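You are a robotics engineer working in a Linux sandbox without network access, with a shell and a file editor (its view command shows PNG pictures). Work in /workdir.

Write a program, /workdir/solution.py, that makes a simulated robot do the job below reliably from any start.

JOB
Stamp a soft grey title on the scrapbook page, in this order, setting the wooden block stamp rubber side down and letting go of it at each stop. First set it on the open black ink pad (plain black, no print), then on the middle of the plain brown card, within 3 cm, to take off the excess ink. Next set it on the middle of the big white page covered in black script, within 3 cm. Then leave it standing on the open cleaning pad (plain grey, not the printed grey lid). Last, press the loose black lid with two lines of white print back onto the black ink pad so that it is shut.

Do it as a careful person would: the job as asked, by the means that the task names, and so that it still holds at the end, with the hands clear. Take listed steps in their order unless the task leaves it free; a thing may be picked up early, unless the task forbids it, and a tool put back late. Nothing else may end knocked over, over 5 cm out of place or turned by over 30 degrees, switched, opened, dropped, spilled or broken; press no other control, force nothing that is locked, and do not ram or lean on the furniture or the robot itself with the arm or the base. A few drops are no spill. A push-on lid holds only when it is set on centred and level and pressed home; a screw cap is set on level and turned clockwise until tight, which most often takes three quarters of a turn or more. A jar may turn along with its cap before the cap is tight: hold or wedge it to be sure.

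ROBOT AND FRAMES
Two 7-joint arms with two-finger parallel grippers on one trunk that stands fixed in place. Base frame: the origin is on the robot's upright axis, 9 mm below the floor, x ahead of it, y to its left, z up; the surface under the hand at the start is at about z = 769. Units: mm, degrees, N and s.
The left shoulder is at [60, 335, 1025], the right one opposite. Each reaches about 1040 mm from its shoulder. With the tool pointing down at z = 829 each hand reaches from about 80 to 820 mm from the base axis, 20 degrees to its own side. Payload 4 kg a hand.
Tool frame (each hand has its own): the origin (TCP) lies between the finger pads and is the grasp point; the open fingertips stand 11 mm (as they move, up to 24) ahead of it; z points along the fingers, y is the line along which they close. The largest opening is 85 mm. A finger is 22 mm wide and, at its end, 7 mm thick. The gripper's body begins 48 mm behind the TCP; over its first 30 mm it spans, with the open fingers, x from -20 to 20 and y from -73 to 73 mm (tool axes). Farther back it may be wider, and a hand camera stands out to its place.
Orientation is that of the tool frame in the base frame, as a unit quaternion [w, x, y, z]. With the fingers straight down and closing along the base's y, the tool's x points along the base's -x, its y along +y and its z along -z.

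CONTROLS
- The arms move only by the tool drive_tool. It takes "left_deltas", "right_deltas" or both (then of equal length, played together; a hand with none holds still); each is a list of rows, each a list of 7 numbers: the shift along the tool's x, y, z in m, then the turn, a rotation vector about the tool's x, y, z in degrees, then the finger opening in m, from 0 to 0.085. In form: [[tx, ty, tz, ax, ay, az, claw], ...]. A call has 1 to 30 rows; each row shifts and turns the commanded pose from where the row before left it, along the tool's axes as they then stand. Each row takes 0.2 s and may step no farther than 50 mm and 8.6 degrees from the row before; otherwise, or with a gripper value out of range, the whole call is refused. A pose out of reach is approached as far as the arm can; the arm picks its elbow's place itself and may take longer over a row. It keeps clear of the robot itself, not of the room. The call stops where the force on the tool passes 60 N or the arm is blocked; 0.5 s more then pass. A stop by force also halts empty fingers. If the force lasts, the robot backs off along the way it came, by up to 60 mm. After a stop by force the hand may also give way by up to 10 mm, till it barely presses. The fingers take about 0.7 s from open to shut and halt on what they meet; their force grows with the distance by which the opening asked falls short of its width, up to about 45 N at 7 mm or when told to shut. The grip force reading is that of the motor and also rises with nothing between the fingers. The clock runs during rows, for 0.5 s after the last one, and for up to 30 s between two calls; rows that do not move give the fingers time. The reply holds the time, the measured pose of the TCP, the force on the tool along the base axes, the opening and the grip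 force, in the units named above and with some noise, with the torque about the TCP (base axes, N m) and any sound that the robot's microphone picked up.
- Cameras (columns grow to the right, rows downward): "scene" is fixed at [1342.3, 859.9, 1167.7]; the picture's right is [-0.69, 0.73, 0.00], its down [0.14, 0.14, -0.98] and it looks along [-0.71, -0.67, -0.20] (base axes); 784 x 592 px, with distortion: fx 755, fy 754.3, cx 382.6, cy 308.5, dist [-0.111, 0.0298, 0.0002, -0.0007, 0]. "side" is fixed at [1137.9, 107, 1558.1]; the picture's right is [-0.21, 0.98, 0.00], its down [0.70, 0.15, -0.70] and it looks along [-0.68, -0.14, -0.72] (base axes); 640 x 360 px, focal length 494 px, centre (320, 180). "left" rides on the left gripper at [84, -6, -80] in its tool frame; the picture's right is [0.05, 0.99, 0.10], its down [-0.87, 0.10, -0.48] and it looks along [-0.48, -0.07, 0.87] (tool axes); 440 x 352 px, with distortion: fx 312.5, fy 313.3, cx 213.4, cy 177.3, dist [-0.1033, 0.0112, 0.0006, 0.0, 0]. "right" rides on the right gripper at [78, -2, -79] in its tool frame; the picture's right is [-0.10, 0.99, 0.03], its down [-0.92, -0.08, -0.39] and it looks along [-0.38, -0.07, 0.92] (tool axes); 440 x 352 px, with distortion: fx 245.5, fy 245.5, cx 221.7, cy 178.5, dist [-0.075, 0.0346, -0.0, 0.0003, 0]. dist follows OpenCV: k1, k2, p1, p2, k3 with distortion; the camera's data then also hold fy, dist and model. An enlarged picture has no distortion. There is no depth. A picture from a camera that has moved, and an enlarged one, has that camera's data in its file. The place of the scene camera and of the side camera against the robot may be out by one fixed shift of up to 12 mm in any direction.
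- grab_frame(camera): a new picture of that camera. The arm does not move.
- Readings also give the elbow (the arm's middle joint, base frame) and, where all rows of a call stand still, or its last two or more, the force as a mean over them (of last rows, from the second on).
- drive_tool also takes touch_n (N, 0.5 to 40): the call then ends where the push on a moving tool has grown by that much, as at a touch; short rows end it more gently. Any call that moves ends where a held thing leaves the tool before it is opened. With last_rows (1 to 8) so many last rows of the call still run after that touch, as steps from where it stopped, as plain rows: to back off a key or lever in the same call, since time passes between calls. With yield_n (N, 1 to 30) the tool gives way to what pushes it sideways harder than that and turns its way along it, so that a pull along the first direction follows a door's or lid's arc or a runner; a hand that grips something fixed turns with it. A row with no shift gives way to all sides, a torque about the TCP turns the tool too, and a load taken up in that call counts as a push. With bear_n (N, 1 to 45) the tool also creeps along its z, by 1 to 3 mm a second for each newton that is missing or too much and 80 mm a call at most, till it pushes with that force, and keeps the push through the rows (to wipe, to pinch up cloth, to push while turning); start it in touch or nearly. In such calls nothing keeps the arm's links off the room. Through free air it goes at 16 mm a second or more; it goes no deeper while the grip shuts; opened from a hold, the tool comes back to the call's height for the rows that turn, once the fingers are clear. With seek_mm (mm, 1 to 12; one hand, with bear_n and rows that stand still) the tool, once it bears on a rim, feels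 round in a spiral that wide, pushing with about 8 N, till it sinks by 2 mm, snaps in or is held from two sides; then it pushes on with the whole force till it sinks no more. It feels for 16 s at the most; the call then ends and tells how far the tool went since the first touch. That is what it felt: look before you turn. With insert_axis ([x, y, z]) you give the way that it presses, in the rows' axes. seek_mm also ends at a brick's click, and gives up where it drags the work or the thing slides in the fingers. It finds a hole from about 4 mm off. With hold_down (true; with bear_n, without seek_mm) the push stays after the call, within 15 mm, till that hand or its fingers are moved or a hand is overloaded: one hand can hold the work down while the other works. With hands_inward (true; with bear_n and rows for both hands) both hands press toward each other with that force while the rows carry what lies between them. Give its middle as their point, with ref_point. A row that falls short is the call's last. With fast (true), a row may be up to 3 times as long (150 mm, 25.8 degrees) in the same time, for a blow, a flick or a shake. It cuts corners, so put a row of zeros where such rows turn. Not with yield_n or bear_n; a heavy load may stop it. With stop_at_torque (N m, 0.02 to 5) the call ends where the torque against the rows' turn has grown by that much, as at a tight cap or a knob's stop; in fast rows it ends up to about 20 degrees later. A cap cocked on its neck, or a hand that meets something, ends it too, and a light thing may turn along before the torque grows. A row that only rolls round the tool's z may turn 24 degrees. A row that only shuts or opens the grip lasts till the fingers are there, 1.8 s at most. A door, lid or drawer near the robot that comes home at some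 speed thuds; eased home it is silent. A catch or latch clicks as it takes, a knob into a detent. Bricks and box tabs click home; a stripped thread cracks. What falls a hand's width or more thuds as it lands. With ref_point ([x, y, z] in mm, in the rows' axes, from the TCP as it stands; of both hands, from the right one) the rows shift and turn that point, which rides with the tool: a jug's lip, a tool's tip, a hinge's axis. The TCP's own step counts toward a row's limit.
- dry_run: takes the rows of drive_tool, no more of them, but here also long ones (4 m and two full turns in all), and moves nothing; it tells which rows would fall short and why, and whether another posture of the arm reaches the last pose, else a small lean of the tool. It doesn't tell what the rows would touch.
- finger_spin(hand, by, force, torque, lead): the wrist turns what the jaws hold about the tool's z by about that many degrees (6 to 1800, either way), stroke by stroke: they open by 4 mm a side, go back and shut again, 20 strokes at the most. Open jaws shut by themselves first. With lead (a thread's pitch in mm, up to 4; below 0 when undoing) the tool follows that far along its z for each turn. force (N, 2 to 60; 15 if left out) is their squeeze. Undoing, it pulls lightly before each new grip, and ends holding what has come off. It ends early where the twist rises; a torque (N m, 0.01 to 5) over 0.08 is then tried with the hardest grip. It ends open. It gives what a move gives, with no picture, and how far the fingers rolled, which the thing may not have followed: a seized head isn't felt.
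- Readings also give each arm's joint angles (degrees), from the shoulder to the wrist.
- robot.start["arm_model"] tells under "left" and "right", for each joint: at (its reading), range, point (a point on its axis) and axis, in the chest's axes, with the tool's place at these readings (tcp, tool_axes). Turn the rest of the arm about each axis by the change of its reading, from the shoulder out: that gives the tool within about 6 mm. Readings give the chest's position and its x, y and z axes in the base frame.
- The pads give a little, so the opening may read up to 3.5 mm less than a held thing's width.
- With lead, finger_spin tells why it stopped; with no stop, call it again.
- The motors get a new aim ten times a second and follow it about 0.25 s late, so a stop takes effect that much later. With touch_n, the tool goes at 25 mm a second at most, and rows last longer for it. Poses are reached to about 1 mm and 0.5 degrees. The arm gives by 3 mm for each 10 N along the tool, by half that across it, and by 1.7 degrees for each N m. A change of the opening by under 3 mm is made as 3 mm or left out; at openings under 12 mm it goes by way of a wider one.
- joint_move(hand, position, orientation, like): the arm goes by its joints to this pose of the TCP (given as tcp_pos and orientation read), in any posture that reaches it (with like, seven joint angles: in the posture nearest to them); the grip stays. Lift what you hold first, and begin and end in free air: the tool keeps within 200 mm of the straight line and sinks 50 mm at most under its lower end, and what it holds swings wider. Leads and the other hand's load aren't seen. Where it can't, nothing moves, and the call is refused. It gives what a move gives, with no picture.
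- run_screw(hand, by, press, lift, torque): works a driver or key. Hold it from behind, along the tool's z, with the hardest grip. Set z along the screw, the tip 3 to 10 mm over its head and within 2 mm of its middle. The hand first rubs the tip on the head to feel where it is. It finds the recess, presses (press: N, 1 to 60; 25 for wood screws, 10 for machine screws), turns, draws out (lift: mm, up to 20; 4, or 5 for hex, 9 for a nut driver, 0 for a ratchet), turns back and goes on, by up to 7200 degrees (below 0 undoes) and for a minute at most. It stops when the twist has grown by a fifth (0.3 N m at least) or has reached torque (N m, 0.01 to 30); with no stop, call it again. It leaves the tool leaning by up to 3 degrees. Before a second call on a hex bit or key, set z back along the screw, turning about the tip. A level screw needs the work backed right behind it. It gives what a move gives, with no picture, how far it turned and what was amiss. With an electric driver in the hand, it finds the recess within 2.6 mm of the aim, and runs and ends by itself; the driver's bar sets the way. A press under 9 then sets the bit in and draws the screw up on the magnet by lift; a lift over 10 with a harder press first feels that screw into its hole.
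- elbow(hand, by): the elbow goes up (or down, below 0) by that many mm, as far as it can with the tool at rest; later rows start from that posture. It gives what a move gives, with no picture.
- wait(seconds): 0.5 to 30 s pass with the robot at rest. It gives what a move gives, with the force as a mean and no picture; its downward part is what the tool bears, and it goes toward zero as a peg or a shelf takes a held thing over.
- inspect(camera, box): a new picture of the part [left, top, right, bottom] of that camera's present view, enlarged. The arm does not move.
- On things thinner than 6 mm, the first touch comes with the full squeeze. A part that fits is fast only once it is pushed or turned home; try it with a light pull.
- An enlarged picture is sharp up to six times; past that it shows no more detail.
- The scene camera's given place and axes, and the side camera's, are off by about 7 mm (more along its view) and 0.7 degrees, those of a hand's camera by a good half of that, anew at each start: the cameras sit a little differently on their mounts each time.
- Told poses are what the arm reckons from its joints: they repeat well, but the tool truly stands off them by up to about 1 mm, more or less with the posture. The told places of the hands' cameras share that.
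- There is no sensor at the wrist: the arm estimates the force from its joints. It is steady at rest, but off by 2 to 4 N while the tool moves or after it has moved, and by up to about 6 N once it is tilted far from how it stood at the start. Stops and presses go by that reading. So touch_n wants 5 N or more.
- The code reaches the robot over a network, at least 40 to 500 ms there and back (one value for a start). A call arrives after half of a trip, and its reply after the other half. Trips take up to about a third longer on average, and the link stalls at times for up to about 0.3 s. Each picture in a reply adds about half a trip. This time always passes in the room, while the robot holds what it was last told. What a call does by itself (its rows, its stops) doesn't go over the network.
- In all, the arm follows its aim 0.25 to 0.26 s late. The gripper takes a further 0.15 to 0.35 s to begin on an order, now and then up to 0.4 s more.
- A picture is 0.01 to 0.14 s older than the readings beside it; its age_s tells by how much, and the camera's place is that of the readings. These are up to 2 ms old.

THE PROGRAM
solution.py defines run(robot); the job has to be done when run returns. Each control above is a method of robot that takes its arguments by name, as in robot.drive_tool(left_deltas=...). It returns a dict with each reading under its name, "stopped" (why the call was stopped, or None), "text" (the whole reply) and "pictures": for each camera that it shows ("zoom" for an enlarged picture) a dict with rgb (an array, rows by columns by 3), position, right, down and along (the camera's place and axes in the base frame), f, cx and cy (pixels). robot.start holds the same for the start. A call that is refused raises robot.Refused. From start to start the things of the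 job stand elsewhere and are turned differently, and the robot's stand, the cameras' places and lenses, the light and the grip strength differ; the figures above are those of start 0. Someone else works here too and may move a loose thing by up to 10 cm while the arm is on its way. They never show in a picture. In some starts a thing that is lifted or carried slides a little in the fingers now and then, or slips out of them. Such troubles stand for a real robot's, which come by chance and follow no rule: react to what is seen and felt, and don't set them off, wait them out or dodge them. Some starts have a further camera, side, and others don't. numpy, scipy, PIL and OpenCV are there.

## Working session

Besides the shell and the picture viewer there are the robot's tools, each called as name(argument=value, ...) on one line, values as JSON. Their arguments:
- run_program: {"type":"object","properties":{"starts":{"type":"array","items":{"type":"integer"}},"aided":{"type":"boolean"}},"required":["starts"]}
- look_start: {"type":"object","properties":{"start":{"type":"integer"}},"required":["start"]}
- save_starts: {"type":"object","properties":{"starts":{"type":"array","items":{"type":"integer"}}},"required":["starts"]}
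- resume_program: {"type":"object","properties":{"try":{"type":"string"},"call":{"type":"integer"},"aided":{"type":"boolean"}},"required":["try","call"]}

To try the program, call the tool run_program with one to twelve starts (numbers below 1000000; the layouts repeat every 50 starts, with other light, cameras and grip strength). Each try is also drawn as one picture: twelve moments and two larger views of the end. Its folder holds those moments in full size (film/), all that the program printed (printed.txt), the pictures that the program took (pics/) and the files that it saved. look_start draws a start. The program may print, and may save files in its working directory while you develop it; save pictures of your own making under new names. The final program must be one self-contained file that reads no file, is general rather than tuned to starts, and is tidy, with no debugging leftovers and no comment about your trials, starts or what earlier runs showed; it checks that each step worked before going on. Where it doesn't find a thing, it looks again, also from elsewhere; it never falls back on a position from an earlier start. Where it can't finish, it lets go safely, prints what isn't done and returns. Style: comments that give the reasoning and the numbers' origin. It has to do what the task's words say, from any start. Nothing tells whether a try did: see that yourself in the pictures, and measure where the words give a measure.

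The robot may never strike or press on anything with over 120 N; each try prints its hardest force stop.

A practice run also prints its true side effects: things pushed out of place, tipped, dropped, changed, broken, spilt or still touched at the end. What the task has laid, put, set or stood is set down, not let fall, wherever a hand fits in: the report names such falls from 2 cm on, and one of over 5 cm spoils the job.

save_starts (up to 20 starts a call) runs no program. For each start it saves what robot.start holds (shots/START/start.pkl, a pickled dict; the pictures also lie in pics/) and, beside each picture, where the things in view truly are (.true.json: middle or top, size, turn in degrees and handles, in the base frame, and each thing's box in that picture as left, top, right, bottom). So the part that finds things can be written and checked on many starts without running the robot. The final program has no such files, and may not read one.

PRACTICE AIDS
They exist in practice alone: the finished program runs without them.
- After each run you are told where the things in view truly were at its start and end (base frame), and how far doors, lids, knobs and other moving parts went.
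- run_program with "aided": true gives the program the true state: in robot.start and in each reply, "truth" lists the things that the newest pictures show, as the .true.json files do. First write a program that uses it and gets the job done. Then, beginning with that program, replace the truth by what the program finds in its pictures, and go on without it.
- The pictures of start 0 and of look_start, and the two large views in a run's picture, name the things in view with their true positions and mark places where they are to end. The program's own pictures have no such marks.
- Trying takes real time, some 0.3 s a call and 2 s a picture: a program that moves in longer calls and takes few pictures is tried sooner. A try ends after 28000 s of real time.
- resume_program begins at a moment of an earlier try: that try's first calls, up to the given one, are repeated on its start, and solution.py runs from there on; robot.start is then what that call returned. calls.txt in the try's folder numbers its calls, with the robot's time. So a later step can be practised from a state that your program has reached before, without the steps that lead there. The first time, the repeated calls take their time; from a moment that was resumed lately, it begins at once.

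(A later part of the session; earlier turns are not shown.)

```bash
cd /workdir && cat mk.sh && wc -l main.py && sed -n 1,420p main.py
```

```text
cat main.py dbg.py $1 > solution.py
1425 main.py
"""Ink a block stamp, blot it, stamp the page, leave it on the cleaning pad, shut the ink pad.

Both hand cameras survey the table and are calibrated on the script page, which also gives
the table's height. Things are told apart by size, colour and print, and each is looked at
again just before it is taken or something is set on it. The stamp is let go at every stop,
and pressed once with the fingertips where it is to take or give ink. The lid is hooked over
the pad's rim, let go and pressed until it snaps. Each step is checked by camera; after a
slip, a fall or a moved thing, the robot looks again and repeats the step.

Units are mm, degrees and N, in the base frame unless said otherwise.
"""
from collections import Counter, namedtuple
from dataclasses import dataclass
from itertools import product

import cv2
import numpy as np
from scipy.ndimage import gaussian_filter1d
from scipy.optimize import least_squares
from scipy.signal import find_peaks
from scipy.spatial.transform import Rotation

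UP = np.array([0.0, 0.0, 1.0])
TABLE_ABOUT = 769   # from the robot's description; good to 1 cm, so only a first guess
OPEN = 85           # the largest opening
TOUCH = 6           # N; the force estimate is off by up to 4 N while the arm moves
CLOSE = 130         # TCP height for close looks: the fingertips pass over a mug of 10 cm
WIDE = 230          # TCP height for searching: over everything, and shows 15 cm all round
SURVEY = 290        # TCP height at which four pictures cover one arm's half of the table
LEVEL = 5           # a tilt that is seen from above counts from here on; less may be noise
FELT = (70, 46, 0)  # the top of an open pad, inside its 3 x 2 inch case
TRIES = 10          # for each step; a slip or a moved thing uses up one


class Retry(Exception):
    """This try of a step failed; look again and start the step over."""


class GiveUp(Exception):
    """The job can't be finished."""


# ---------------------------------------------------------------- geometry

def wrap(angle, period=360):
    return (angle + period / 2) % period - period / 2


def rotation(vector):
    return Rotation.from_rotvec(vector, degrees=True).as_matrix()


def rotation_vector(matrix):
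    return Rotation.from_matrix(matrix).as_rotvec(degrees=True)


def turn(yaw):
    return rotation(UP * yaw)


def heading(vector):
    return np.degrees(np.arctan2(vector[1], vector[0]))


def tilt(axes):
    return np.degrees(np.arccos(min(1, axes[2, 2])))


def apart(a, b):
    """Level distance."""
    return np.linalg.norm((a - b)[..., :2], axis=-1)


def tool_axes(yaw, lean):
    """Fingers down, their tips leaning toward the heading `yaw`, the camera on that side."""
    return turn(yaw) @ rotation([0, -lean, 0]) @ np.diag([1.0, -1.0, -1.0])


def tool_yaw(axes):
    return wrap(heading(axes[:, 1]) + 90)


def fingertip(width):
    """How far the tips stand ahead of the TCP: 57 mm links swing them from 11 to 24 mm."""
    return np.sqrt(57.15 ** 2 - (width / 2 - 5) ** 2) - 32.6


def grid(centre, axes, size, step):
    """Points `step` apart over a rectangle, with its middle in the middle of the array."""
    u, v = np.meshgrid(*(np.arange(-n, n + 1) * step
                         for n in (int(round(side / step / 2)) for side in size[:2])))
    return centre + u[..., None] * axes[:, 0] + v[..., None] * axes[:, 1]


def corners(top, axes, size, margin=0):
    """The corners of a box that is given by the middle of its top face."""
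    x, y = size[0] / 2 + margin, size[1] / 2 + margin
    return top + np.array(list(product((-x, x), (-y, y), (0, -size[2])))) @ axes.T


@dataclass(eq=False)
class Thing:
    """What a thing looks like, and where it was last seen."""
    name: str
    size: tuple              # length, width, height; some percent off does no harm
    tone: tuple = None       # lightness, warmth and tint against white (see TONE)
    spread: tuple = None     # how far light and camera may shift each of these
    least: float = 0         # lowest score of `spot` that counts as seeing it
    lines: int = 0           # lines of print on top
    ink: float = 0           # least log contrast of a line; below 0 for dark print
    top: np.ndarray = None   # middle of its top face
    axes: np.ndarray = None  # x along its length, z out of its top face
    face: object = None      # its print as learned here, by which it is followed

    @property
    def yaw(self):
        return heading(self.axes[:, 0])


# ---------------------------------------------------------------- pictures

# Log RGB to lightness (green), warmth (red over blue) and tint (purple over green).
TONE = np.array([[0, 1, 0], [1, 0, -1], [1, -2, 1]], np.float32)


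def camera_axes(picture):
    return np.array([picture[key] for key in ("right", "down", "along")]).T


class View:
    """A picture of a hand's camera, with the fingers masked out."""

    def __init__(self, hand, picture):
        self.hand, self.picture = hand, picture
        self.rgb = np.asarray(picture["rgb"], np.float32) + 8  # 8 keeps grain out of the logs
        self.grey = np.log(self.rgb.mean(2))
        self.free = np.ones(self.grey.shape, np.float32)
        inner, tip = hand.width / 2, fingertip(hand.width)
        finger = [(14, inner, tip + 3), (14, inner + 11, tip + 3),
                  (14, inner, -30), (14, inner + 22, -30)]
        knuckle = [(20, inner, tip - 38), (20, inner + 28, tip - 38), (20, 0, -50), (20, 75, -50)]
        for part, side in product((finger, knuckle), (-1, 1)):
            points = [(x * face, y * side, z) for x, y, z in part for face in (-1, 1)]
            self.hide(hand.tcp + np.array(points) @ hand.axes.T)

    def camera(self, mount=None):
        """Place and axes of the camera: the told ones, corrected for how it sits."""
        mount = self.hand.mount if mount is None else mount
        told = camera_axes(self.picture)
        return self.picture["position"] + told @ mount[:3], told @ rotation(mount[3:])

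    def rays(self, points):
        place, axes = self.camera()
        return (points - place) @ axes

    def pixel_size(self, point):
        return max(self.rays(point)[2], 1) / self.picture["f"]

    def project(self, points):
        pic, rays = self.picture, self.rays(points)
        x, y = (rays[..., i] / np.maximum(rays[..., 2], 1) for i in (0, 1))
        k1, k2, p1, p2, k3 = pic.get("dist", np.zeros(5))
        r = np.minimum(x * x + y * y, 2)  # past the corners the lens model would fold back
        radial = 1 + r * (k1 + r * (k2 + r * k3))
        u = x * radial + 2 * p1 * x * y + p2 * (r + 2 * x * x)
        v = y * radial + 2 * p2 * x * y + p1 * (r + 2 * y * y)
        # cx and cy count from the picture's corner, OpenCV from the first pixel's middle.
        return np.stack([pic["cx"] + pic["f"] * u,
                         pic["cy"] + pic.get("fy", pic["f"]) * v], -1) - 0.5

    def hide(self, points):
        pixels = np.clip(self.project(points), -5000, 5000).astype(np.int32)
        cv2.fillConvexPoly(self.free, cv2.convexHull(pixels), 0)

    def sample(self, image, points):
        """The image's values at a grid of points in space, and which of them are in sight."""
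        pixels = self.project(points).astype(np.float32)
        return (cv2.remap(image, pixels, None, cv2.INTER_LINEAR, borderMode=cv2.BORDER_REPLICATE),
                cv2.remap(self.free, pixels, None, cv2.INTER_LINEAR) > 0.99)

    def field(self):
        """Middle and radius of the part of the table that is in the picture."""
        (place, axes), pic, (rows, columns) = self.camera(), self.picture, self.grey.shape
        rays = np.array([((u - pic["cx"]) / pic["f"], (v - pic["cy"]) / pic["f"], 1)
                         for u in (0, columns) for v in (0, rows)]) @ axes.T
        ends = place + rays * (self.hand.table - place[2]) / np.minimum(rays[:, 2:], -0.6)
        middle = np.r_[ends.mean(0)[:2], self.hand.table]
        return middle, min(apart(ends, middle).max(), 500)

    def colours(self, cast=None):
        """Log RGB against the light table and paper, which takes out exposure and colour cast.
        A tan table would pass for a cast, so give the camera's own where the hue matters."""
        white = whitest(cv2.blur(self.rgb, (3, 3))[self.free > 0])
        return np.log(self.rgb / (white if cast is None else white[1] * cast))


def whitest(pixels):
    whiteness = pixels.min(1)
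    low, high = np.percentile(whiteness, [80, 95])  # the top 5 % may be glare
    return np.median(pixels[(whiteness >= low) & (whiteness <= high)], 0)


def blur(image, sigma):
    return cv2.GaussianBlur(image, (0, 0), max(sigma, 0.3))


def turned(image, yaw):
    """A square map as seen in axes that are turned by `yaw` about its middle."""
    n = len(image)
    return cv2.warpAffine(image, cv2.getRotationMatrix2D((n // 2, n // 2), yaw, 1), (n, n))


def best_match(image, patch):
    """Correlation of a patch at its best place, and that place from the image's middle."""
    scores = cv2.matchTemplate(image, patch, cv2.TM_CCORR)
    rows, columns = scores.shape
    own = np.square(patch).sum() + 1e-6
    energy = cv2.sqrBoxFilter(image, -1, patch.shape[::-1], anchor=(0, 0), normalize=False)
    scores /= np.sqrt(own * np.maximum(energy[:rows, :columns], own / 5))  # blank matches nothing
    _, score, _, (x, y) = cv2.minMaxLoc(scores)
    if not (0 < x < columns - 1 and 0 < y < rows - 1):
        return 0, np.zeros(3)
    dx, dy = ((a - c) / (2 * (a - 2 * b + c) - 1e-9)  # top of the parabola through three values
              for a, b, c in (scores[y, x - 1:x + 2], scores[y - 1:y + 2, x]))
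    return score, np.array([x + dx - columns // 2, y + dy - rows // 2, 0])


def window(image, row, column, half):
    return image[row - half:row + half + 1, column - half:column + half + 1]


class TableMap:
    """Several views laid onto the table: where there is script, and where clutter."""
    STEP = 2.5

    def __init__(self, views):
        self.middle = np.mean([view.field()[0] for view in views], 0)
        points = grid(self.middle, np.eye(3), (1600, 1600), self.STEP)
        script, self.clutter, count = np.zeros((3, *points.shape[:2]), np.float32)
        for view in views:
            pixel = view.pixel_size(view.field()[0])
            box = (int(18 / pixel) | 1,) * 2  # a little more than a line of script
            tone = blur(view.colours(), 1.2 / pixel) @ TONE.T
            paper = cv2.morphologyEx(tone[..., 0], cv2.MORPH_CLOSE, np.ones(box))
            pale = (paper > -0.9) & (cv2.blur(np.hypot(tone[..., 1], tone[..., 2]), box) < 0.3)
            inked = cv2.blur(np.float32(paper - tone[..., 0] > 0.1), box) > 0.3
            found, seen = view.sample(np.float32(np.dstack([pale & inked, ~pale])), points)
            script += found[..., 0] * seen
            self.clutter = np.maximum(self.clutter, found[..., 1] * seen)
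            count += seen
        self.script = np.where(count > 0, script / np.maximum(count, 1), np.float32(0.4))
        bare = cv2.blur(self.clutter + self.script, (int(65 / self.STEP),) * 2) < 0.02
        self.bare = list(points[::12, ::12][bare[::12, ::12]])  # room for the stamp, 3 cm apart
        self.clutter = cv2.blur(self.clutter, (int(90 / self.STEP),) * 2)  # a wrist's width

    def clutter_at(self, points):
        n = len(self.clutter)
        index = np.clip((points - self.middle) / self.STEP + n // 2, 0, n - 1).astype(int)
        return self.clutter[index[..., 1], index[..., 0]]

    def find(self, page):
        """Put the page on the square with the most script in it and the least around it."""
        n, side = len(self.script), int(page.size[0] / self.STEP) | 1
        around, best = side + 16, (0,)
        for yaw in range(-45, 45, 3):
            image = turned(self.script, yaw)
            inner, outer = (cv2.boxFilter(image, -1, (k, k), normalize=False)
                            for k in (side, around))
            _, score, _, (x, y) = cv2.minMaxLoc(
                inner / side ** 2 - 0.5 * (outer - inner) / (around ** 2 - side ** 2))
            best = max(best, (score, yaw, x - n // 2, y - n // 2))
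        if best[0] < page.least:
            return False
        page.axes = turn(best[1])
        page.top = self.middle + page.axes @ [*best[2:], 0] * self.STEP
        return True


def fit_mount(hand, views, middle):
    """Find how the camera sits and how high the table is: only with both right does the
    script land on the same place of the table in all views. True if it then does."""
    step, half = 0.8, 22  # patches of 36 mm hold parts of two or three lines
    for reach in (25, 5, 4):  # at first 20 mm, for 1 cm of height and the mount's error
        points = grid(np.r_[middle[:2], hand.table], np.eye(3), (400, 400), step)
        flat = [view.sample(view.grey, points) for view in views]
        (first, first_seen), *others = [(blur(g, 1) - blur(g, 6), seen) for g, seen in flat]
        pairs = []
        for view, (image, seen) in zip(views[1:], others):
            matches = []
            for at in product(range(50, len(points) - 50, 25), repeat=2):
                patch = window(first, *at, half)
                if window(seen & first_seen, *at, half).all() and np.median(abs(patch)) > 0.03:
                    score, shift = best_match(window(image, *at, half + reach), patch)
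                    if score > 0.7:
                        matches.append((points[at], points[at] + shift * step))
            if len(matches) >= 10:
                here, there = np.swapaxes(matches, 0, 1)
                pairs.append((view, views[0].rays(here), view.rays(there)))
        if len(pairs) < 5:
            return False

        def land(view, rays, x):
            place, axes = view.camera(x[:6])
            rays = rays @ axes.T
            return (place + rays * (x[6] - place[2]) / rays[:, 2:])[:, :2].ravel()

        def gaps(x):  # the last two terms hold the mount near its stated 4 mm and 0.4 degrees
            return np.concatenate([land(views[0], a, x) - land(view, b, x) for view, a, b in pairs]
                                  + [x[:3] / 8, x[3:6] / 0.8])

        fit = least_squares(gaps, np.r_[hand.mount, hand.table], f_scale=0.5,
                            loss="soft_l1" if reach > 5 else "cauchy")
        hand.mount, hand.table = fit.x[:6], fit.x[6]
    return np.median(abs(fit.fun)) < 0.6 and abs(hand.table - TABLE_ABOUT) < 35


def spot(view, things):
    """For each thing, the places in the view that look like it: (score, top, axes), best first.

    The score is the strength of a rectangle's four edges times how well its inside has the
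    thing's colour. A hidden part counts as a weak edge and as a middling colour.
    """
    step = 2.0
    middle, radius = view.field()
    camera = view.camera()[0]
    points = grid(middle, np.eye(3), (2 * radius, 2 * radius), step)
    image = blur(view.colours(view.hand.cast), 0.4 * step / view.pixel_size(middle))
    image, seen = view.sample(image, points)
    n, likeness, scale = len(image), {}, {}
    for thing in things:
        scale[thing] = 1 / (1 - thing.size[2] / (camera - middle)[2])  # a raised top looks larger
        off = np.square((image @ TONE.T - thing.tone) / thing.spread)
        like = np.where(seen, np.exp(-0.5 * np.square(off).sum(2)), 0.4)
        if thing.top is not None:  # at its known place, allow for the arm's shadow on it
            local = (camera + (points - camera) / scale[thing] - thing.top) @ thing.axes
            like = np.maximum(like, 0.8 * (2 * abs(local) < thing.size)[..., :2].all(2))
        likeness[thing] = np.float32(like)
    seen = cv2.erode(np.uint8(seen), np.ones((3, 3)))
    across, along = np.array([-0.5, -0.5, 0, 0.5, 0.5]), np.ones(7) / 7
    found = {thing: [] for thing in things}
    for yaw in range(0, 90, 5):
        colours, visible, edges = turned(image, yaw), turned(seen, yaw) > 0, []
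        for kernels in ((across, along), (along, across)):
            change = np.sqrt(cv2.transform(cv2.sepFilter2D(colours, -1, *kernels) ** 2,
                                           np.ones((1, 3))))
            edges.append(np.where(visible, change / (change + 0.4), np.float32(0.1)))
        for thing, quarter in product(things, (0, 1)):
            a, b = (int(round(thing.size[i] * scale[thing] / step / 2))
                    for i in (quarter, 1 - quarter))
            ex, ey = cv2.blur(edges[0], (1, 2 * b - 3)), cv2.blur(edges[1], (2 * a - 3, 1))
            sides = np.roll(ex, a, 1) * np.roll(ex, -a, 1) * np.roll(ey, b, 0) * np.roll(ey, -b, 0)
            scores = (np.sqrt(np.sqrt(abs(sides)))
                      * cv2.blur(turned(likeness[thing], yaw), (2 * a - 1, 2 * b - 1)))
            for _ in range(3):
                _, score, _, (x, y) = cv2.minMaxLoc(scores)
                cv2.circle(scores, (x, y), min(a, b), 0, -1)
                place = middle + turn(yaw) @ [x - n // 2, y - n // 2, 0] * step
                found[thing].append((score, camera + (place - camera) / scale[thing],
                                     turn(yaw + 90 * quarter)))
    return {thing: distinct(found[thing], thing) for thing in things}


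def distinct(places, thing):
    """The best of each cluster of places; half the needed score is still worth a better look."""
    kept = []
    for place in sorted(places, key=lambda place: -place[0]):
        if place[0] > thing.least / 2 and all(apart(place[1], other[1]) > 35 for other in kept):
            kept.append(place)
    return kept


def spot_fallen(hand, stamp, near):
    """The stamp where it has fallen near that place, as a Thing with y toward its rubber; or None.

    Its wood is as brown as the card, so go by the rubber, which has over twice as much red as
    green: a strip of 3 mm along the wood, or a whole face where the stamp lies on its back.
    Inked, that face is black, but so are shadows; it counts only where no red is found.
    """
    view = hand.zoom(hand.look(), corners(near, turn(tool_yaw(hand.axes)), (220, 220, 0)))
    light, warmth, tint = cv2.split(blur(view.colours(hand.cast), 0.6) @ TONE.T)
    red = np.clip(np.minimum((warmth + tint - 0.6) / 0.5, tint / 0.3), 0, 1)
    black = np.float32((light < -1.3) & (warmth < 0.2))
    brown = (light > -1.3) & (warmth > 0.25) & (tint < 0.1)

    def share(image, x, y, columns, rows):
        return np.roll(cv2.blur(image, (columns, rows)), (-y, -x), (0, 1))

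    (length, width, height), best, fallen = stamp.size, 0.4, None
    for size, colour in (((length, height, width), red), ((width, height, length), red),
                         (stamp.size, red), (stamp.size, black)):
        if fallen and colour is black:
            break
        middle, span = np.r_[near[:2], hand.table + size[2]], size[0] - 3
        points = grid(middle, np.eye(3), (240, 240), 1)
        image, seen = view.sample(np.dstack([colour, brown]), points)
        seen &= apart(points, middle) < 120  # farther off, scraps of red paper could pass for it
        for yaw in range(0, 360, 4):
            rubber, wood = cv2.split(turned(image * seen[..., None], yaw))
            other = turned(np.float32(seen), yaw) - rubber
            if size == stamp.size:
                y, rows, scores = 0, width - 3, share(other, 0, width // 2 + 2, span, 3)
            else:
                y, rows, scores = height // 2 - 2, 3, share(wood, 0, -2, span, height - 7)
            scores *= share(rubber, 0, y, span, rows) * share(other, 0, y - rows // 2 - 4, span, 3)
            for end in (-1, 1):
                scores *= share(other, end * (span // 2 + 4), y, 5, rows)
            _, score, _, at = cv2.minMaxLoc(scores)
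            if score > best:
                top = middle + turn(yaw) @ np.r_[np.subtract(at, len(wood) // 2), 0]
                best, fallen = score, Thing(stamp.name, size, top=top, axes=turn(yaw))
    return fallen


def word_pose(view, top, size):
    """Top and axes of a face near that place, by the one dark word along its middle. That shows
    even where the wood has the table's colour and its shadow makes the stronger edges."""
    step, reach, fits = 0.5, 9, []
    x, y, _ = np.moveaxis(grid(np.zeros(3), np.eye(3), size, step) / size, -1, 0)
    # The word takes up 84 % of the length and 44 % of the width; ink beyond counts against.
    weight = np.float32(1 - (x / 0.42) ** 8 - (y / 0.22) ** 2).clip(-1)
```

```bash
cd /workdir && sed -n 420,900p main.py
```

```text
    weight = np.float32(1 - (x / 0.42) ** 8 - (y / 0.22) ** 2).clip(-1)
    for axes in map(turn, range(0, 180, 2)):
        grey, seen = view.sample(view.grey, grid(top, axes, np.add(size, 2 * reach), step))
        ink = cv2.morphologyEx(blur(grey, 0.7), cv2.MORPH_BLACKHAT, np.ones((7, 7))) * seen
        _, score, _, at = cv2.minMaxLoc(cv2.matchTemplate(ink.clip(0, 0.5), weight, cv2.TM_CCORR))
        fits.append((score, top + axes[:, :2] @ (np.multiply(at, step) - reach), axes))
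    return max(fits, key=lambda fit: fit[0])[1:]


def print_fits(view, thing, top, axes, contrast=1.0):
    """Whether the face has as many lines of print as the thing; that tells pads from lids."""
    dark = thing.ink < 0  # the stamp's word fills its top; on the others, keep off the rim
    size = np.subtract(thing.size[:2], (8, 1) if dark else (16, 11))
    grey, seen = view.sample(view.grey, grid(top, axes, size, 0.5))
    grey = blur(-grey if dark else grey, 1.2)
    strokes = cv2.morphologyEx(grey, cv2.MORPH_TOPHAT, np.ones((27, 1))) * seen  # under 14 mm tall
    by_row = gaussian_filter1d(np.percentile(strokes, 80, axis=1), 3)
    lines = find_peaks(by_row, prominence=0, distance=20)[1]["prominences"]
    if lines.max(initial=0) < abs(thing.ink) * (contrast if thing.lines else 1):
        return thing.lines == 0
    return thing.lines == (lines > lines.max() / 4).sum()  # glare may wash out one of them


def outline(view, top, axes, size, sign, reach=4.0):
    """Fit a rectangle of about the given size to the edges near it; gives its top and axes.

    sign is 1 where it gets lighter outward, -1 darker, 0 for any change of colour. Opposite
    edges are sought as a pair, or a shadow beside one would pass for it. With sign 1 the walls
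    are as dark as the top, so where the camera sees a wall, the edge is at its foot.
    """
    step, camera = 0.1, view.camera()[0]
    image = blur(np.log(view.rgb + 12), 0.8)
    if sign < 0:  # nothing lighter than the inside counts, or a gleam on a rim would make an edge
        inside = view.sample(image, grid(top, axes, np.divide(size, 1.3), 2))[0]
        image = np.minimum(image, np.median(inside, (0, 1)))
    play, n = int(0.02 * size[0] / step), int(reach / step)  # sizes may be 4 % off
    for turns in (np.arange(-4, 4.1, 1), np.arange(-0.6, 0.61, 0.15)):
        fits = []
        for trial in (axes @ turn(angle) for angle in turns):
            sides = []
            for k in range(4):
                side = trial @ turn(90 * k)
                middle = top + side[:, 0] * size[k % 2] / 2
                if sign > 0 and (camera - middle) @ side[:, 0] > 0:
                    middle = middle - side[:, 2] * size[2]
                strip = (2 * (n + play) * step, 0.8 * size[1 - k % 2])  # the corners are round
                values, seen = view.sample(image, grid(middle, side, strip, step))
                change = ((np.gradient(values, axis=1) * seen[..., None]).sum(0)
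                          / np.maximum(seen.sum(0), len(seen) / 3)[:, None])
                edge = sign * change.sum(1) if sign else np.linalg.norm(change, axis=1)
                sides.append(np.log(np.maximum(edge, 0) + 0.02))  # four faint beat three strong
            for grown in range(2 * play + 1):
                part = slice(grown, grown + 2 * n + 1)
                pairs = [sides[k][part] + sides[k + 2][part][::-1] for k in (0, 1)]
                shift = np.r_[np.argmax(pairs, 1) - n, 0] * step
                fits.append((np.max(pairs, 1).sum(), top + trial @ shift, trial))
        _, top, axes = max(fits, key=lambda fit: fit[0])
    return top, axes


def framed(view, top, axes, size):
    """Whether that rectangle has four straight edges with a plain margin inside them. Floor
    boards, photos and paper scraps can have a thing's colour and print, but not that too."""
    image = blur(view.sample(np.log(view.rgb + 12), grid(top, axes, np.add(size, 8), 0.5))[0], 1)
    edges, specks = [], []
    for k in range(4):
        side = np.rot90(image, k)[:17, 16:-16]  # from 4 mm outside the edge to 4 mm inside
        margin = side[13:].mean(0)
        edges.append(np.linalg.norm(np.median(side[3:14] - side[:11], 1), axis=1).max())
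        specks.append(np.percentile(abs(margin[4:] - margin[:-4]).max(1), 90))
    return min(edges) > 1.7 * np.mean(specks)  # in clutter the two are alike at best


class Face:
    """The print on a thing's top, learned from one view to find the thing in others."""
    COARSE, FINE = 0.8, 0.25

    def __init__(self, view, thing, size):
        self.size, self.sign = np.array(size, float), np.sign(thing.ink).item()
        self.scale = 1.0  # true size over learned size, which is true distance over measured one
        self.coarse = self.strokes(view, thing.top, thing.axes, size, self.COARSE)
        self.fine = self.strokes(view, thing.top, thing.axes, size, self.FINE)

    def strokes(self, view, top, axes, size, step):
        """Only what is as thin as print, at even contrast: edges and shadows drop out."""
        grey, seen = view.sample(blur(view.grey, 0.5 * step / view.pixel_size(top)),
                                 grid(top, axes, size, step))
        pen = np.ones((int(2 / step + 5) | 1,) * 2)  # 2 mm for a stroke, and five steps of blur
        ink = cv2.morphologyEx(blur(self.sign * grey, 1), cv2.MORPH_TOPHAT, pen)
        ink = blur(ink, 0.7) - blur(ink, 4)
        return ink / np.sqrt(blur(ink ** 2, 6) + 0.04 ** 2) * seen  # grain stays under 0.04

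    def search(self, view, top, axes, reach, turns):
        """The best (correlation, top, axes) within the plane of the given pose."""
        span = 2 * reach + np.linalg.norm(self.size)
        image, fits = self.strokes(view, top, axes, (span, span), self.COARSE), []
        for angle in turns:
            score, shift = best_match(turned(image, angle), self.coarse)
            trial = axes @ turn(angle)
            fits.append((score, top + trial @ shift * self.COARSE, trial))
        return max(fits, key=lambda fit: fit[0])

    def refine(self, view, top, axes):
        """From a pose within 3 mm, (correlation, top, axes) with the height and the tilt."""
        step, half = self.FINE, 16  # patches of 8 mm, about one letter
        local = grid(np.zeros(3), np.eye(3), self.size, step)
        rows, columns = self.fine.shape
        inked = [at for at in product(range(half, rows - half, 8), range(half, columns - half, 8))
                 if window(self.fine, *at, half).std() > 0.55]
        camera, normal = view.camera()[0], axes[:, 2]
        top = camera + (top - camera) / self.scale
        for reach in (12, 6, 3, 3):
            image = self.strokes(view, top, axes, self.size + 2 * reach * step, step)
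            marks, places = [], []
            for i, j in inked:
                score, shift = best_match(window(image, i + reach, j + reach, half + reach),
                                          window(self.fine, i, j, half))
                if score > 0.6:
                    marks.append(local[i, j])
                    places.append(top + axes @ (local[i, j] + shift * step))
            if len(marks) < 10:
                return 0, top, axes
            seen = view.rays(np.array(places))

            def gaps(x):
                trial = rotation(x[3:]) @ axes
                rays = view.rays(top + x[:3] + np.array(marks) @ trial.T)
                # Seen from straight above a slight tilt hardly shows, so lean on the expected one.
                return np.r_[(rays * seen[:, 2:] / rays[:, 2:] - seen)[:, :2].ravel(),
                             trial[:, 2] - normal]

            x = least_squares(gaps, np.zeros(6), loss="soft_l1", f_scale=0.1).x
            top, axes = top + x[:3], rotation(x[3:]) @ axes
        image = self.strokes(view, top, axes, self.size, step)
        score = cv2.matchTemplate(image, self.fine, cv2.TM_CCOEFF_NORMED)[0, 0]
        return score, camera + (top - camera) * self.scale, axes

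    def settle(self, view, top, z):
        """Where a known height tells the distance better than the print's size, go by that."""
        camera = view.camera()[0]
        ratio = (z - camera[2]) / (top[2] - camera[2])
        self.scale *= ratio
        return camera + (top - camera) * ratio


# ---------------------------------------------------------------- one arm

class Hand:
    # The arm's links as its model gives them: shoulder to elbow, to wrist, to TCP.
    UPPER, FORE, TOOL = 420.0, 314.0, 309.5
    EASY = [-40, 15, -10, 90, 0, 65, 30]  # joint angles: elbow up, the rolling joints near zero

    def __init__(self, robot, name):
        self.robot, self.name = robot, name
        self.side = 1 if name == "left" else -1
        self.shoulder = np.array([60, 335 * self.side, 1025.0])
        self.opening = OPEN
        self.mount, self.table = np.zeros(6), TABLE_ABOUT
        self.cast = None   # the colour that its camera gives to white paper
        self.holds = None  # the width of what is held
        self.heard = ""
        self.note(robot.start)
        picture = robot.start["pictures"][name]
        self.eye = self.axes.T @ (picture["position"] - self.tcp)  # the camera in the tool's frame
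        self.eye_axes = self.axes.T @ camera_axes(picture)

    def note(self, reply):
        self.tcp, orientation, self.force, self.width, self.joints = (
            np.float64(reply[f"{self.name}_{key}"])
            for key in ("tcp_pos", "orientation", "force", "width", "joint angles"))
        self.axes = Rotation.from_quat(np.roll(orientation, -1)).as_matrix()
        self.heard += str(reply.get("heard") or "")

    def strain(self, tcp, yaw, lean):
        """How awkward a pose is: about 0 if easy, inf if out of reach. Takes arrays of angles."""
        y, t = np.broadcast_arrays(np.radians(yaw), np.radians(lean))
        along = np.stack([np.sin(t) * np.cos(y), np.sin(t) * np.sin(y), -np.cos(t)], -1)
        wrist = tcp - self.TOOL * along - self.shoulder
        reach = np.linalg.norm(wrist, axis=-1)
        twist = abs(yaw - heading(tcp - self.shoulder))
        # With the elbow up, the triangle of the links gives the forearm's slope. A tool in line
        # with the forearm is singular: the wrist flips there, and runs into its limits later.
        cosine = (self.FORE ** 2 + reach ** 2 - self.UPPER ** 2) / (2 * self.FORE * reach)
        slope = np.arccos(np.clip(cosine, -1, 1)) - np.arcsin(wrist[..., 2] / reach)
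        swing = y - np.arctan2(wrist[..., 1], wrist[..., 0])
        bend = np.degrees(np.arccos(np.cos(slope) * np.sin(t) * np.cos(swing)
                                    + np.sin(slope) * np.cos(t)))
        cost = ((np.maximum(reach - 680, 0) / 15) ** 2 + (np.maximum(340 - reach, 0) / 30) ** 2
                + (np.maximum(22 - bend, 0) / 9) ** 2 + (twist / 70) ** 4)
        # The elbow's range of 2 to 145 degrees spans 243 to 734 mm; keep inside that.
        return np.where((reach > 275) & (reach < 726) & (twist < 110), cost, np.inf)

    def drive(self, rows, **guard):
        """Play rows; gives why they were stopped, or None."""
        for first in range(0, len(rows), 30):
            deltas = {f"{self.name}_deltas": rows[first:first + 30]}
            reply = self.robot.drive_tool(**deltas, **guard)
            self.note(reply)
            if self.holds and self.width < self.holds - 5:  # the pads give by 3.5 mm at most
                self.holds = None
                raise Retry("it slipped out of the fingers")
            if reply["stopped"] or "a touch in row" in reply["text"]:
                return reply["stopped"] or "a touch"
        return None

    def rows(self, tcp, axes, step, ease):
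        """Rows along a straight line. The heading turns by way of the front; from straight
        back, it goes the way that unwinds the last joint."""
        bias = 5 * self.side * np.sign(self.joints[6])
        swing = wrap(tool_yaw(axes) + bias) - wrap(tool_yaw(self.axes) + bias)
        rest = rotation_vector((turn(swing) @ self.axes).T @ axes)
        # Eased rows peak at 1.5 times their mean, and a row may turn by 8.6 degrees.
        count = int(max(np.linalg.norm(tcp - self.tcp) / step,
                        (abs(swing) + np.linalg.norm(rest)) / 5.5)) + 1
        rows, place, frame = [], self.tcp, self.axes
        for t in np.arange(1, count + 1) / count:
            t = t * t * (3 - 2 * t) if ease else t
            new_place = self.tcp + (tcp - self.tcp) * t
            new_frame = turn(swing * t) @ self.axes @ rotation(rest * t)
            rows.append(np.r_[frame.T @ (new_place - place) / 1000,
                              rotation_vector(frame.T @ new_frame), self.opening / 1000].tolist())
            place, frame = new_place, new_frame
        return rows

    def still(self, count):
        return [[0.0] * 6 + [float(self.opening) / 1000]] * count

    def go(self, tcp, axes=None, step=30, within=3):
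        """Move through free air, correcting until it is that near. True if it got there."""
        axes = self.axes if axes is None else axes
        for _ in range(4):
            stopped = self.drive(self.rows(tcp, axes, step, True) + self.still(2))
            if stopped and "left the tool" not in stopped:
                raise Retry(f"the {self.name} arm was stopped on its way")
            if np.linalg.norm(tcp - self.tcp) < within:
                break
        return np.linalg.norm(tcp - self.tcp) < 3 and tilt(self.axes.T @ axes) < 2

    def reach(self, tcp, axes):
        """Go slowly, and about as near as the arm can."""
        if not self.go(tcp, axes, step=14, within=1.2):
            raise Retry(f"the {self.name} arm doesn't reach the place")

    def lower(self, z, step=1.2, force=TOUCH):
        """Go down to a height, or until something is touched. True if it was."""
        tcp = np.r_[self.tcp[:2], z]
        return bool(self.drive(self.rows(tcp, self.axes, step, False), touch_n=force))

    def rise(self, height):
        if self.tcp[2] < self.table + height - 5:
            self.go(np.r_[self.tcp[:2], self.table + height], step=15)

    def open(self, width):
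        self.opening = min(width, OPEN)
        self.drive(self.still(3))

    def viewpoint(self, point, height, axes):
        """The TCP at that height from which the camera looks straight at the point."""
        eye, gaze = axes @ self.eye, axes @ self.eye_axes[:, 2]
        return point - eye - gaze * (point[2] - self.table - height - eye[2]) / gaze[2]

    def aim(self, point, height, twist=0, lean=25):
        """Point the camera at a point from the easy pose nearest to the one wished for.
        The camera is tilted by about 25 degrees, so with that lean it looks straight down."""
        options = []
        for share, angle in product(np.linspace(0, 1, 8), range(-10, 71, 5)):
            yaw = heading(point - self.shoulder) + twist * share
            axes = tool_axes(yaw, angle)
            tcp = self.viewpoint(point, height, axes)
            wish = ((angle - lean) / 15) ** 2 + (twist * (1 - share) / 25) ** 2
            options.append((wish + 2 * self.strain(tcp, yaw, angle), tcp, axes))
        cost, tcp, axes = min(options, key=lambda option: option[0])
        if np.isfinite(cost):
            self.rise(height)
            self.opening = OPEN  # shut fingers would stand in the middle of the picture
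            self.go(tcp, axes)

    def look(self):
        picture = self.robot.grab_frame(camera=self.name)["pictures"][self.name]
        # The arm may have settled a little since its last reading; the camera's place tells.
        self.axes = Rotation.from_matrix(camera_axes(picture) @ self.eye_axes.T).as_matrix()
        self.tcp = picture["position"] - self.axes @ self.eye
        return View(self, picture)

    def zoom(self, view, points):
        """An enlarged picture of the part of the present view that holds these points."""
        whole = np.array(view.grey.shape[::-1])
        pixels = np.clip(view.project(points), 0, whole)
        size = whole * np.clip((np.ptp(pixels, axis=0) / whole).max(), 1 / 6, 1)  # sharp up to 6x
        corner = np.clip((pixels.min(0) + pixels.max(0) - size) / 2, 0, whole - size)
        box = [int(round(value)) for value in (*corner, *(corner + size))]
        return View(self, self.robot.inspect(camera=self.name, box=box)["pictures"]["zoom"])

    def rest(self):
        """Go high and to its own side, out of the other arm's way, and untwist the arm there."""
        place, axes = np.array([500, 540 * self.side, TABLE_ABOUT + SURVEY]), tool_axes(0, 15)
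        if np.linalg.norm(self.tcp - place) > 10:
            self.rise(WIDE)
            self.go(place, axes)
        if self.twisted():
            orientation = np.roll(Rotation.from_matrix(axes).as_quat(), 1)
            try:
                self.note(self.robot.joint_move(hand=self.name, position=place.tolist(),
                                                orientation=orientation.tolist(), like=self.EASY))
            except self.robot.Refused:
                pass  # it still works as it is, with less room to turn

    def twisted(self):
        """Whether a rolling joint has used up more than half of its 175 degrees."""
        return abs(self.joints[2::2]).max() > 100


# ---------------------------------------------------------------- the job

# quarter: the hand's heading less the thing's, in quarter turns; an odd one grips its length.
Plan = namedtuple("Plan", "cost hand quarter lean")


class Job:
    def __init__(self, robot):
        self.robot = robot
        self.hands = [Hand(robot, name) for name in ("left", "right")]
        # Craft sizes: 3 x 2 inch pads, a 4 x 3 inch card, a 12 inch page. Against white, black
        # shows about a fifth as bright (log -1.6) and grey felt half (-0.6); wood and kraft
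        # paper have 1.5 times as much red as blue (0.4 to 0.5). The glossy lid varies the most.
        self.stamp = Thing("stamp", (44, 24, 26), (-0.25, 0.44, -0.15), (0.4, 0.2, 0.18),
                           least=0.14, lines=1, ink=-0.2)
        self.pad = Thing("ink pad", (74, 50, 12), (-1.65, 0, 0), (0.6, 0.2, 0.15),
                         least=0.45, ink=0.14)
        self.lid = Thing("black lid", (79, 55, 8), (-1.3, 0, 0), (1.1, 0.25, 0.15),
                         least=0.3, lines=2, ink=0.5)
        self.card = Thing("brown card", (102, 76, 0), (-0.45, 0.58, -0.1), (0.4, 0.22, 0.2),
                          least=0.24, ink=0.08)
        self.cleaner = Thing("cleaning pad", (73, 49, 12), (-0.55, -0.07, 0), (0.32, 0.13, 0.13),
                             least=0.26, ink=0.06)
        self.page = Thing("page", (305, 305, 0), least=0.7, ink=-1)
        self.blocks = [self.card, self.cleaner, self.lid, self.pad, self.stamp]
        self.stops = [self.pad, self.card, self.page, self.cleaner]
        self.tried = Counter()  # the grips tried in this step; a new try prefers another
        self.blank = None       # the page's middle before the title
        self.map = None
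        self.leads = {}  # for each thing, where the last survey may have seen it: (score, top)

    # ------------------------------------------------------------ finding things

    def use(self, hand):
        """Clear the other arm away; only one works over the table at a time."""
        for other in self.hands:
            if other is not hand or hand.twisted():
                other.rest()
        return hand

    def nearest_hand(self, point):
        """The hand with the shorter way: its reach counts, and a little where it now is."""
        return self.use(min(self.hands, key=lambda hand: apart(hand.shoulder, point)
                            + 0.3 * apart(hand.tcp, point)))

    def survey(self, shift):
        views = []
        for hand in self.hands:
            self.use(hand).rise(WIDE)
            for x, y, lean in ((450, 470, 25), (450, 150, 25), (760, 150, 36), (760, 470, 36)):
                hand.go(np.array([x + shift, y * hand.side + shift, hand.table + SURVEY]),
                        tool_axes(0, lean))
                views.append(hand.look())
        return views

    def note_leads(self, views):
        places = {thing: [] for thing in self.blocks}
        for view in views:
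            for thing, found in spot(view, self.blocks).items():
                # From this far, glare or blur may hide the print, so it only ranks the places.
                for score, top, axes in found:
                    fits = print_fits(view, thing, top, axes, contrast=0.4)
                    places[thing].append((score * (1 if fits else 0.6), top))
        self.leads = {thing: distinct(places[thing], thing)[:8] for thing in self.blocks}

    def calibrate(self, hand, survey):
        """Look at the script from many sides. Turns show the camera's offset, leans tell it
        from the table's height, and the far-apart survey views show its roll."""
        self.use(hand)
        toward = (hand.shoulder - self.page.top) * [1, 1, 0]
        distance = np.linalg.norm(toward)
        point = self.page.top + toward / distance * np.clip(distance - 560, -60, 90)  # easy reach
        views = []
        for twist, lean in ((0, 25), (-70, 5), (-60, 45), (0, -10), (60, 45), (70, 5), (0, 15)):
            hand.aim(point, CLOSE if views else 200, twist, lean)  # the first overlaps all others
            views.append(hand.look())
        if fit_mount(hand, views + [view for view in survey if view.hand is hand], point):
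            paper, seen = views[0].sample(views[0].rgb, grid(point, self.page.axes, (90, 90), 1))
            white = whitest(paper[seen])
            hand.cast = white / white[1]
            return True
        hand.mount, hand.table = np.zeros(6), TABLE_ABOUT
        return False

    def look_round(self, page):
        """Map the table with calibrated cameras; if that fails, from other places."""
        for shift in (0, 60, -60):
            views = self.survey(shift)
            if TableMap(views).find(page) and all(self.calibrate(h, views) for h in self.hands):
                self.map = TableMap(views)
                return self.note_leads(views)
        raise GiveUp("the page wasn't seen well enough to calibrate the cameras on it")

    def get_ready(self):
        for hand in self.hands:
            hand.rest()
        self.persist(self.look_round, self.page)
        for thing in [self.page] + self.blocks:
            self.persist(self.search, thing)
        self.map.bare.append(self.stamp.top - UP * self.stamp.size[2])  # once it is taken
        self.blank = self.persist(self.ink_on_page, self.page)

    def search_page(self):
        """Measure the page from over its corners, and learn the script in its middle."""
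        page = self.page
        for shift in (None, None, 0, 60):
            if shift is not None:
                TableMap(self.survey(shift)).find(page)
            hand, before, views = self.nearest_hand(page.top), page.top, []
            for k in range(4):
                hand.aim(before + page.axes @ turn(90 * k) @ [70, 70, 0], SURVEY)
                views.append(hand.look())
            if TableMap(views).find(page) and apart(page.top, before) < 40:
                page.face = Face(views[-1], page, (110, 110))
                return hand
        raise GiveUp("the page wasn't found")

    def search(self, thing, *places):
        """Find a thing where it may be, or else all over the table. Gives the hand that sees it."""
        if thing is self.page:
            return self.search_page()
        known = thing.top is not None
        leads = [(1, place) for place in (*places, thing.top)] if known else self.leads[thing]
        for shift in (None, 60, -60):
            if shift is not None:
                self.note_leads(self.survey(shift))
                leads = self.leads[thing]
            # Glare and the arm's shadow move with the camera, so look from three sides. A good
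            # lead gets its second look before a poor one gets its first.
            looks = [(score * odds, place, turn(shift or 0) @ [80, 30, 0] * side)
                     for score, place in leads for odds, side in ((1, 0), (0.7, 1), (0.5, -1))]
            for _, place, offset in sorted(looks, key=lambda look: -look[0]):
                hand = self.nearest_hand(place)
                hand.aim(place + offset, WIDE)
                if self.see(hand, thing):
                    return hand
                # A stamp that was never seen standing is taken for fallen only as a last resort.
                if (thing is self.stamp and shift == (None if known else -60)
                        and self.stand_up(hand, place)):
                    raise Retry("it had fallen over")
        raise GiveUp(f"the {thing.name} wasn't found")

    def see(self, hand, thing, cover=None):
        """Look for a thing from where the hand is, and note its pose. cover: what may hide it."""
        def uncovered(view):
            if cover:
                view.hide(corners(cover.top, cover.axes, cover.size, 2))
            return view

        view = uncovered(hand.look())
        if thing.face:
            return self.follow(view, thing)
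        for score, top, axes in spot(view, [thing])[thing][:4]:
            moved = np.inf if thing.top is None else apart(thing.top, top)
            if score < thing.least and moved > 6:  # a weak match counts just where it lay before
                continue
            close = uncovered(hand.zoom(view, corners(top, axes, thing.size, 9)))
            if thing is self.stamp:
                top, axes = word_pose(close, top, thing.size)
            in_sight = close.sample(close.grey, grid(top, axes, thing.size, 2))[1].mean()
            # Near its old place it needn't look plain: the card gets printed on, and the shadow
            # of what stands on a pad would pass for print.
            if thing is self.card:
                known = moved < 30 or moved < 130 and in_sight > 0.6
            else:
                known = moved < 30 and cover and apart(cover.top, top) < 30
            if not (known or in_sight > 0.8 and print_fits(close, thing, top, axes)):
                continue
            # The raised felt has a dark seam all round, where no cast shadow can mislead.
```

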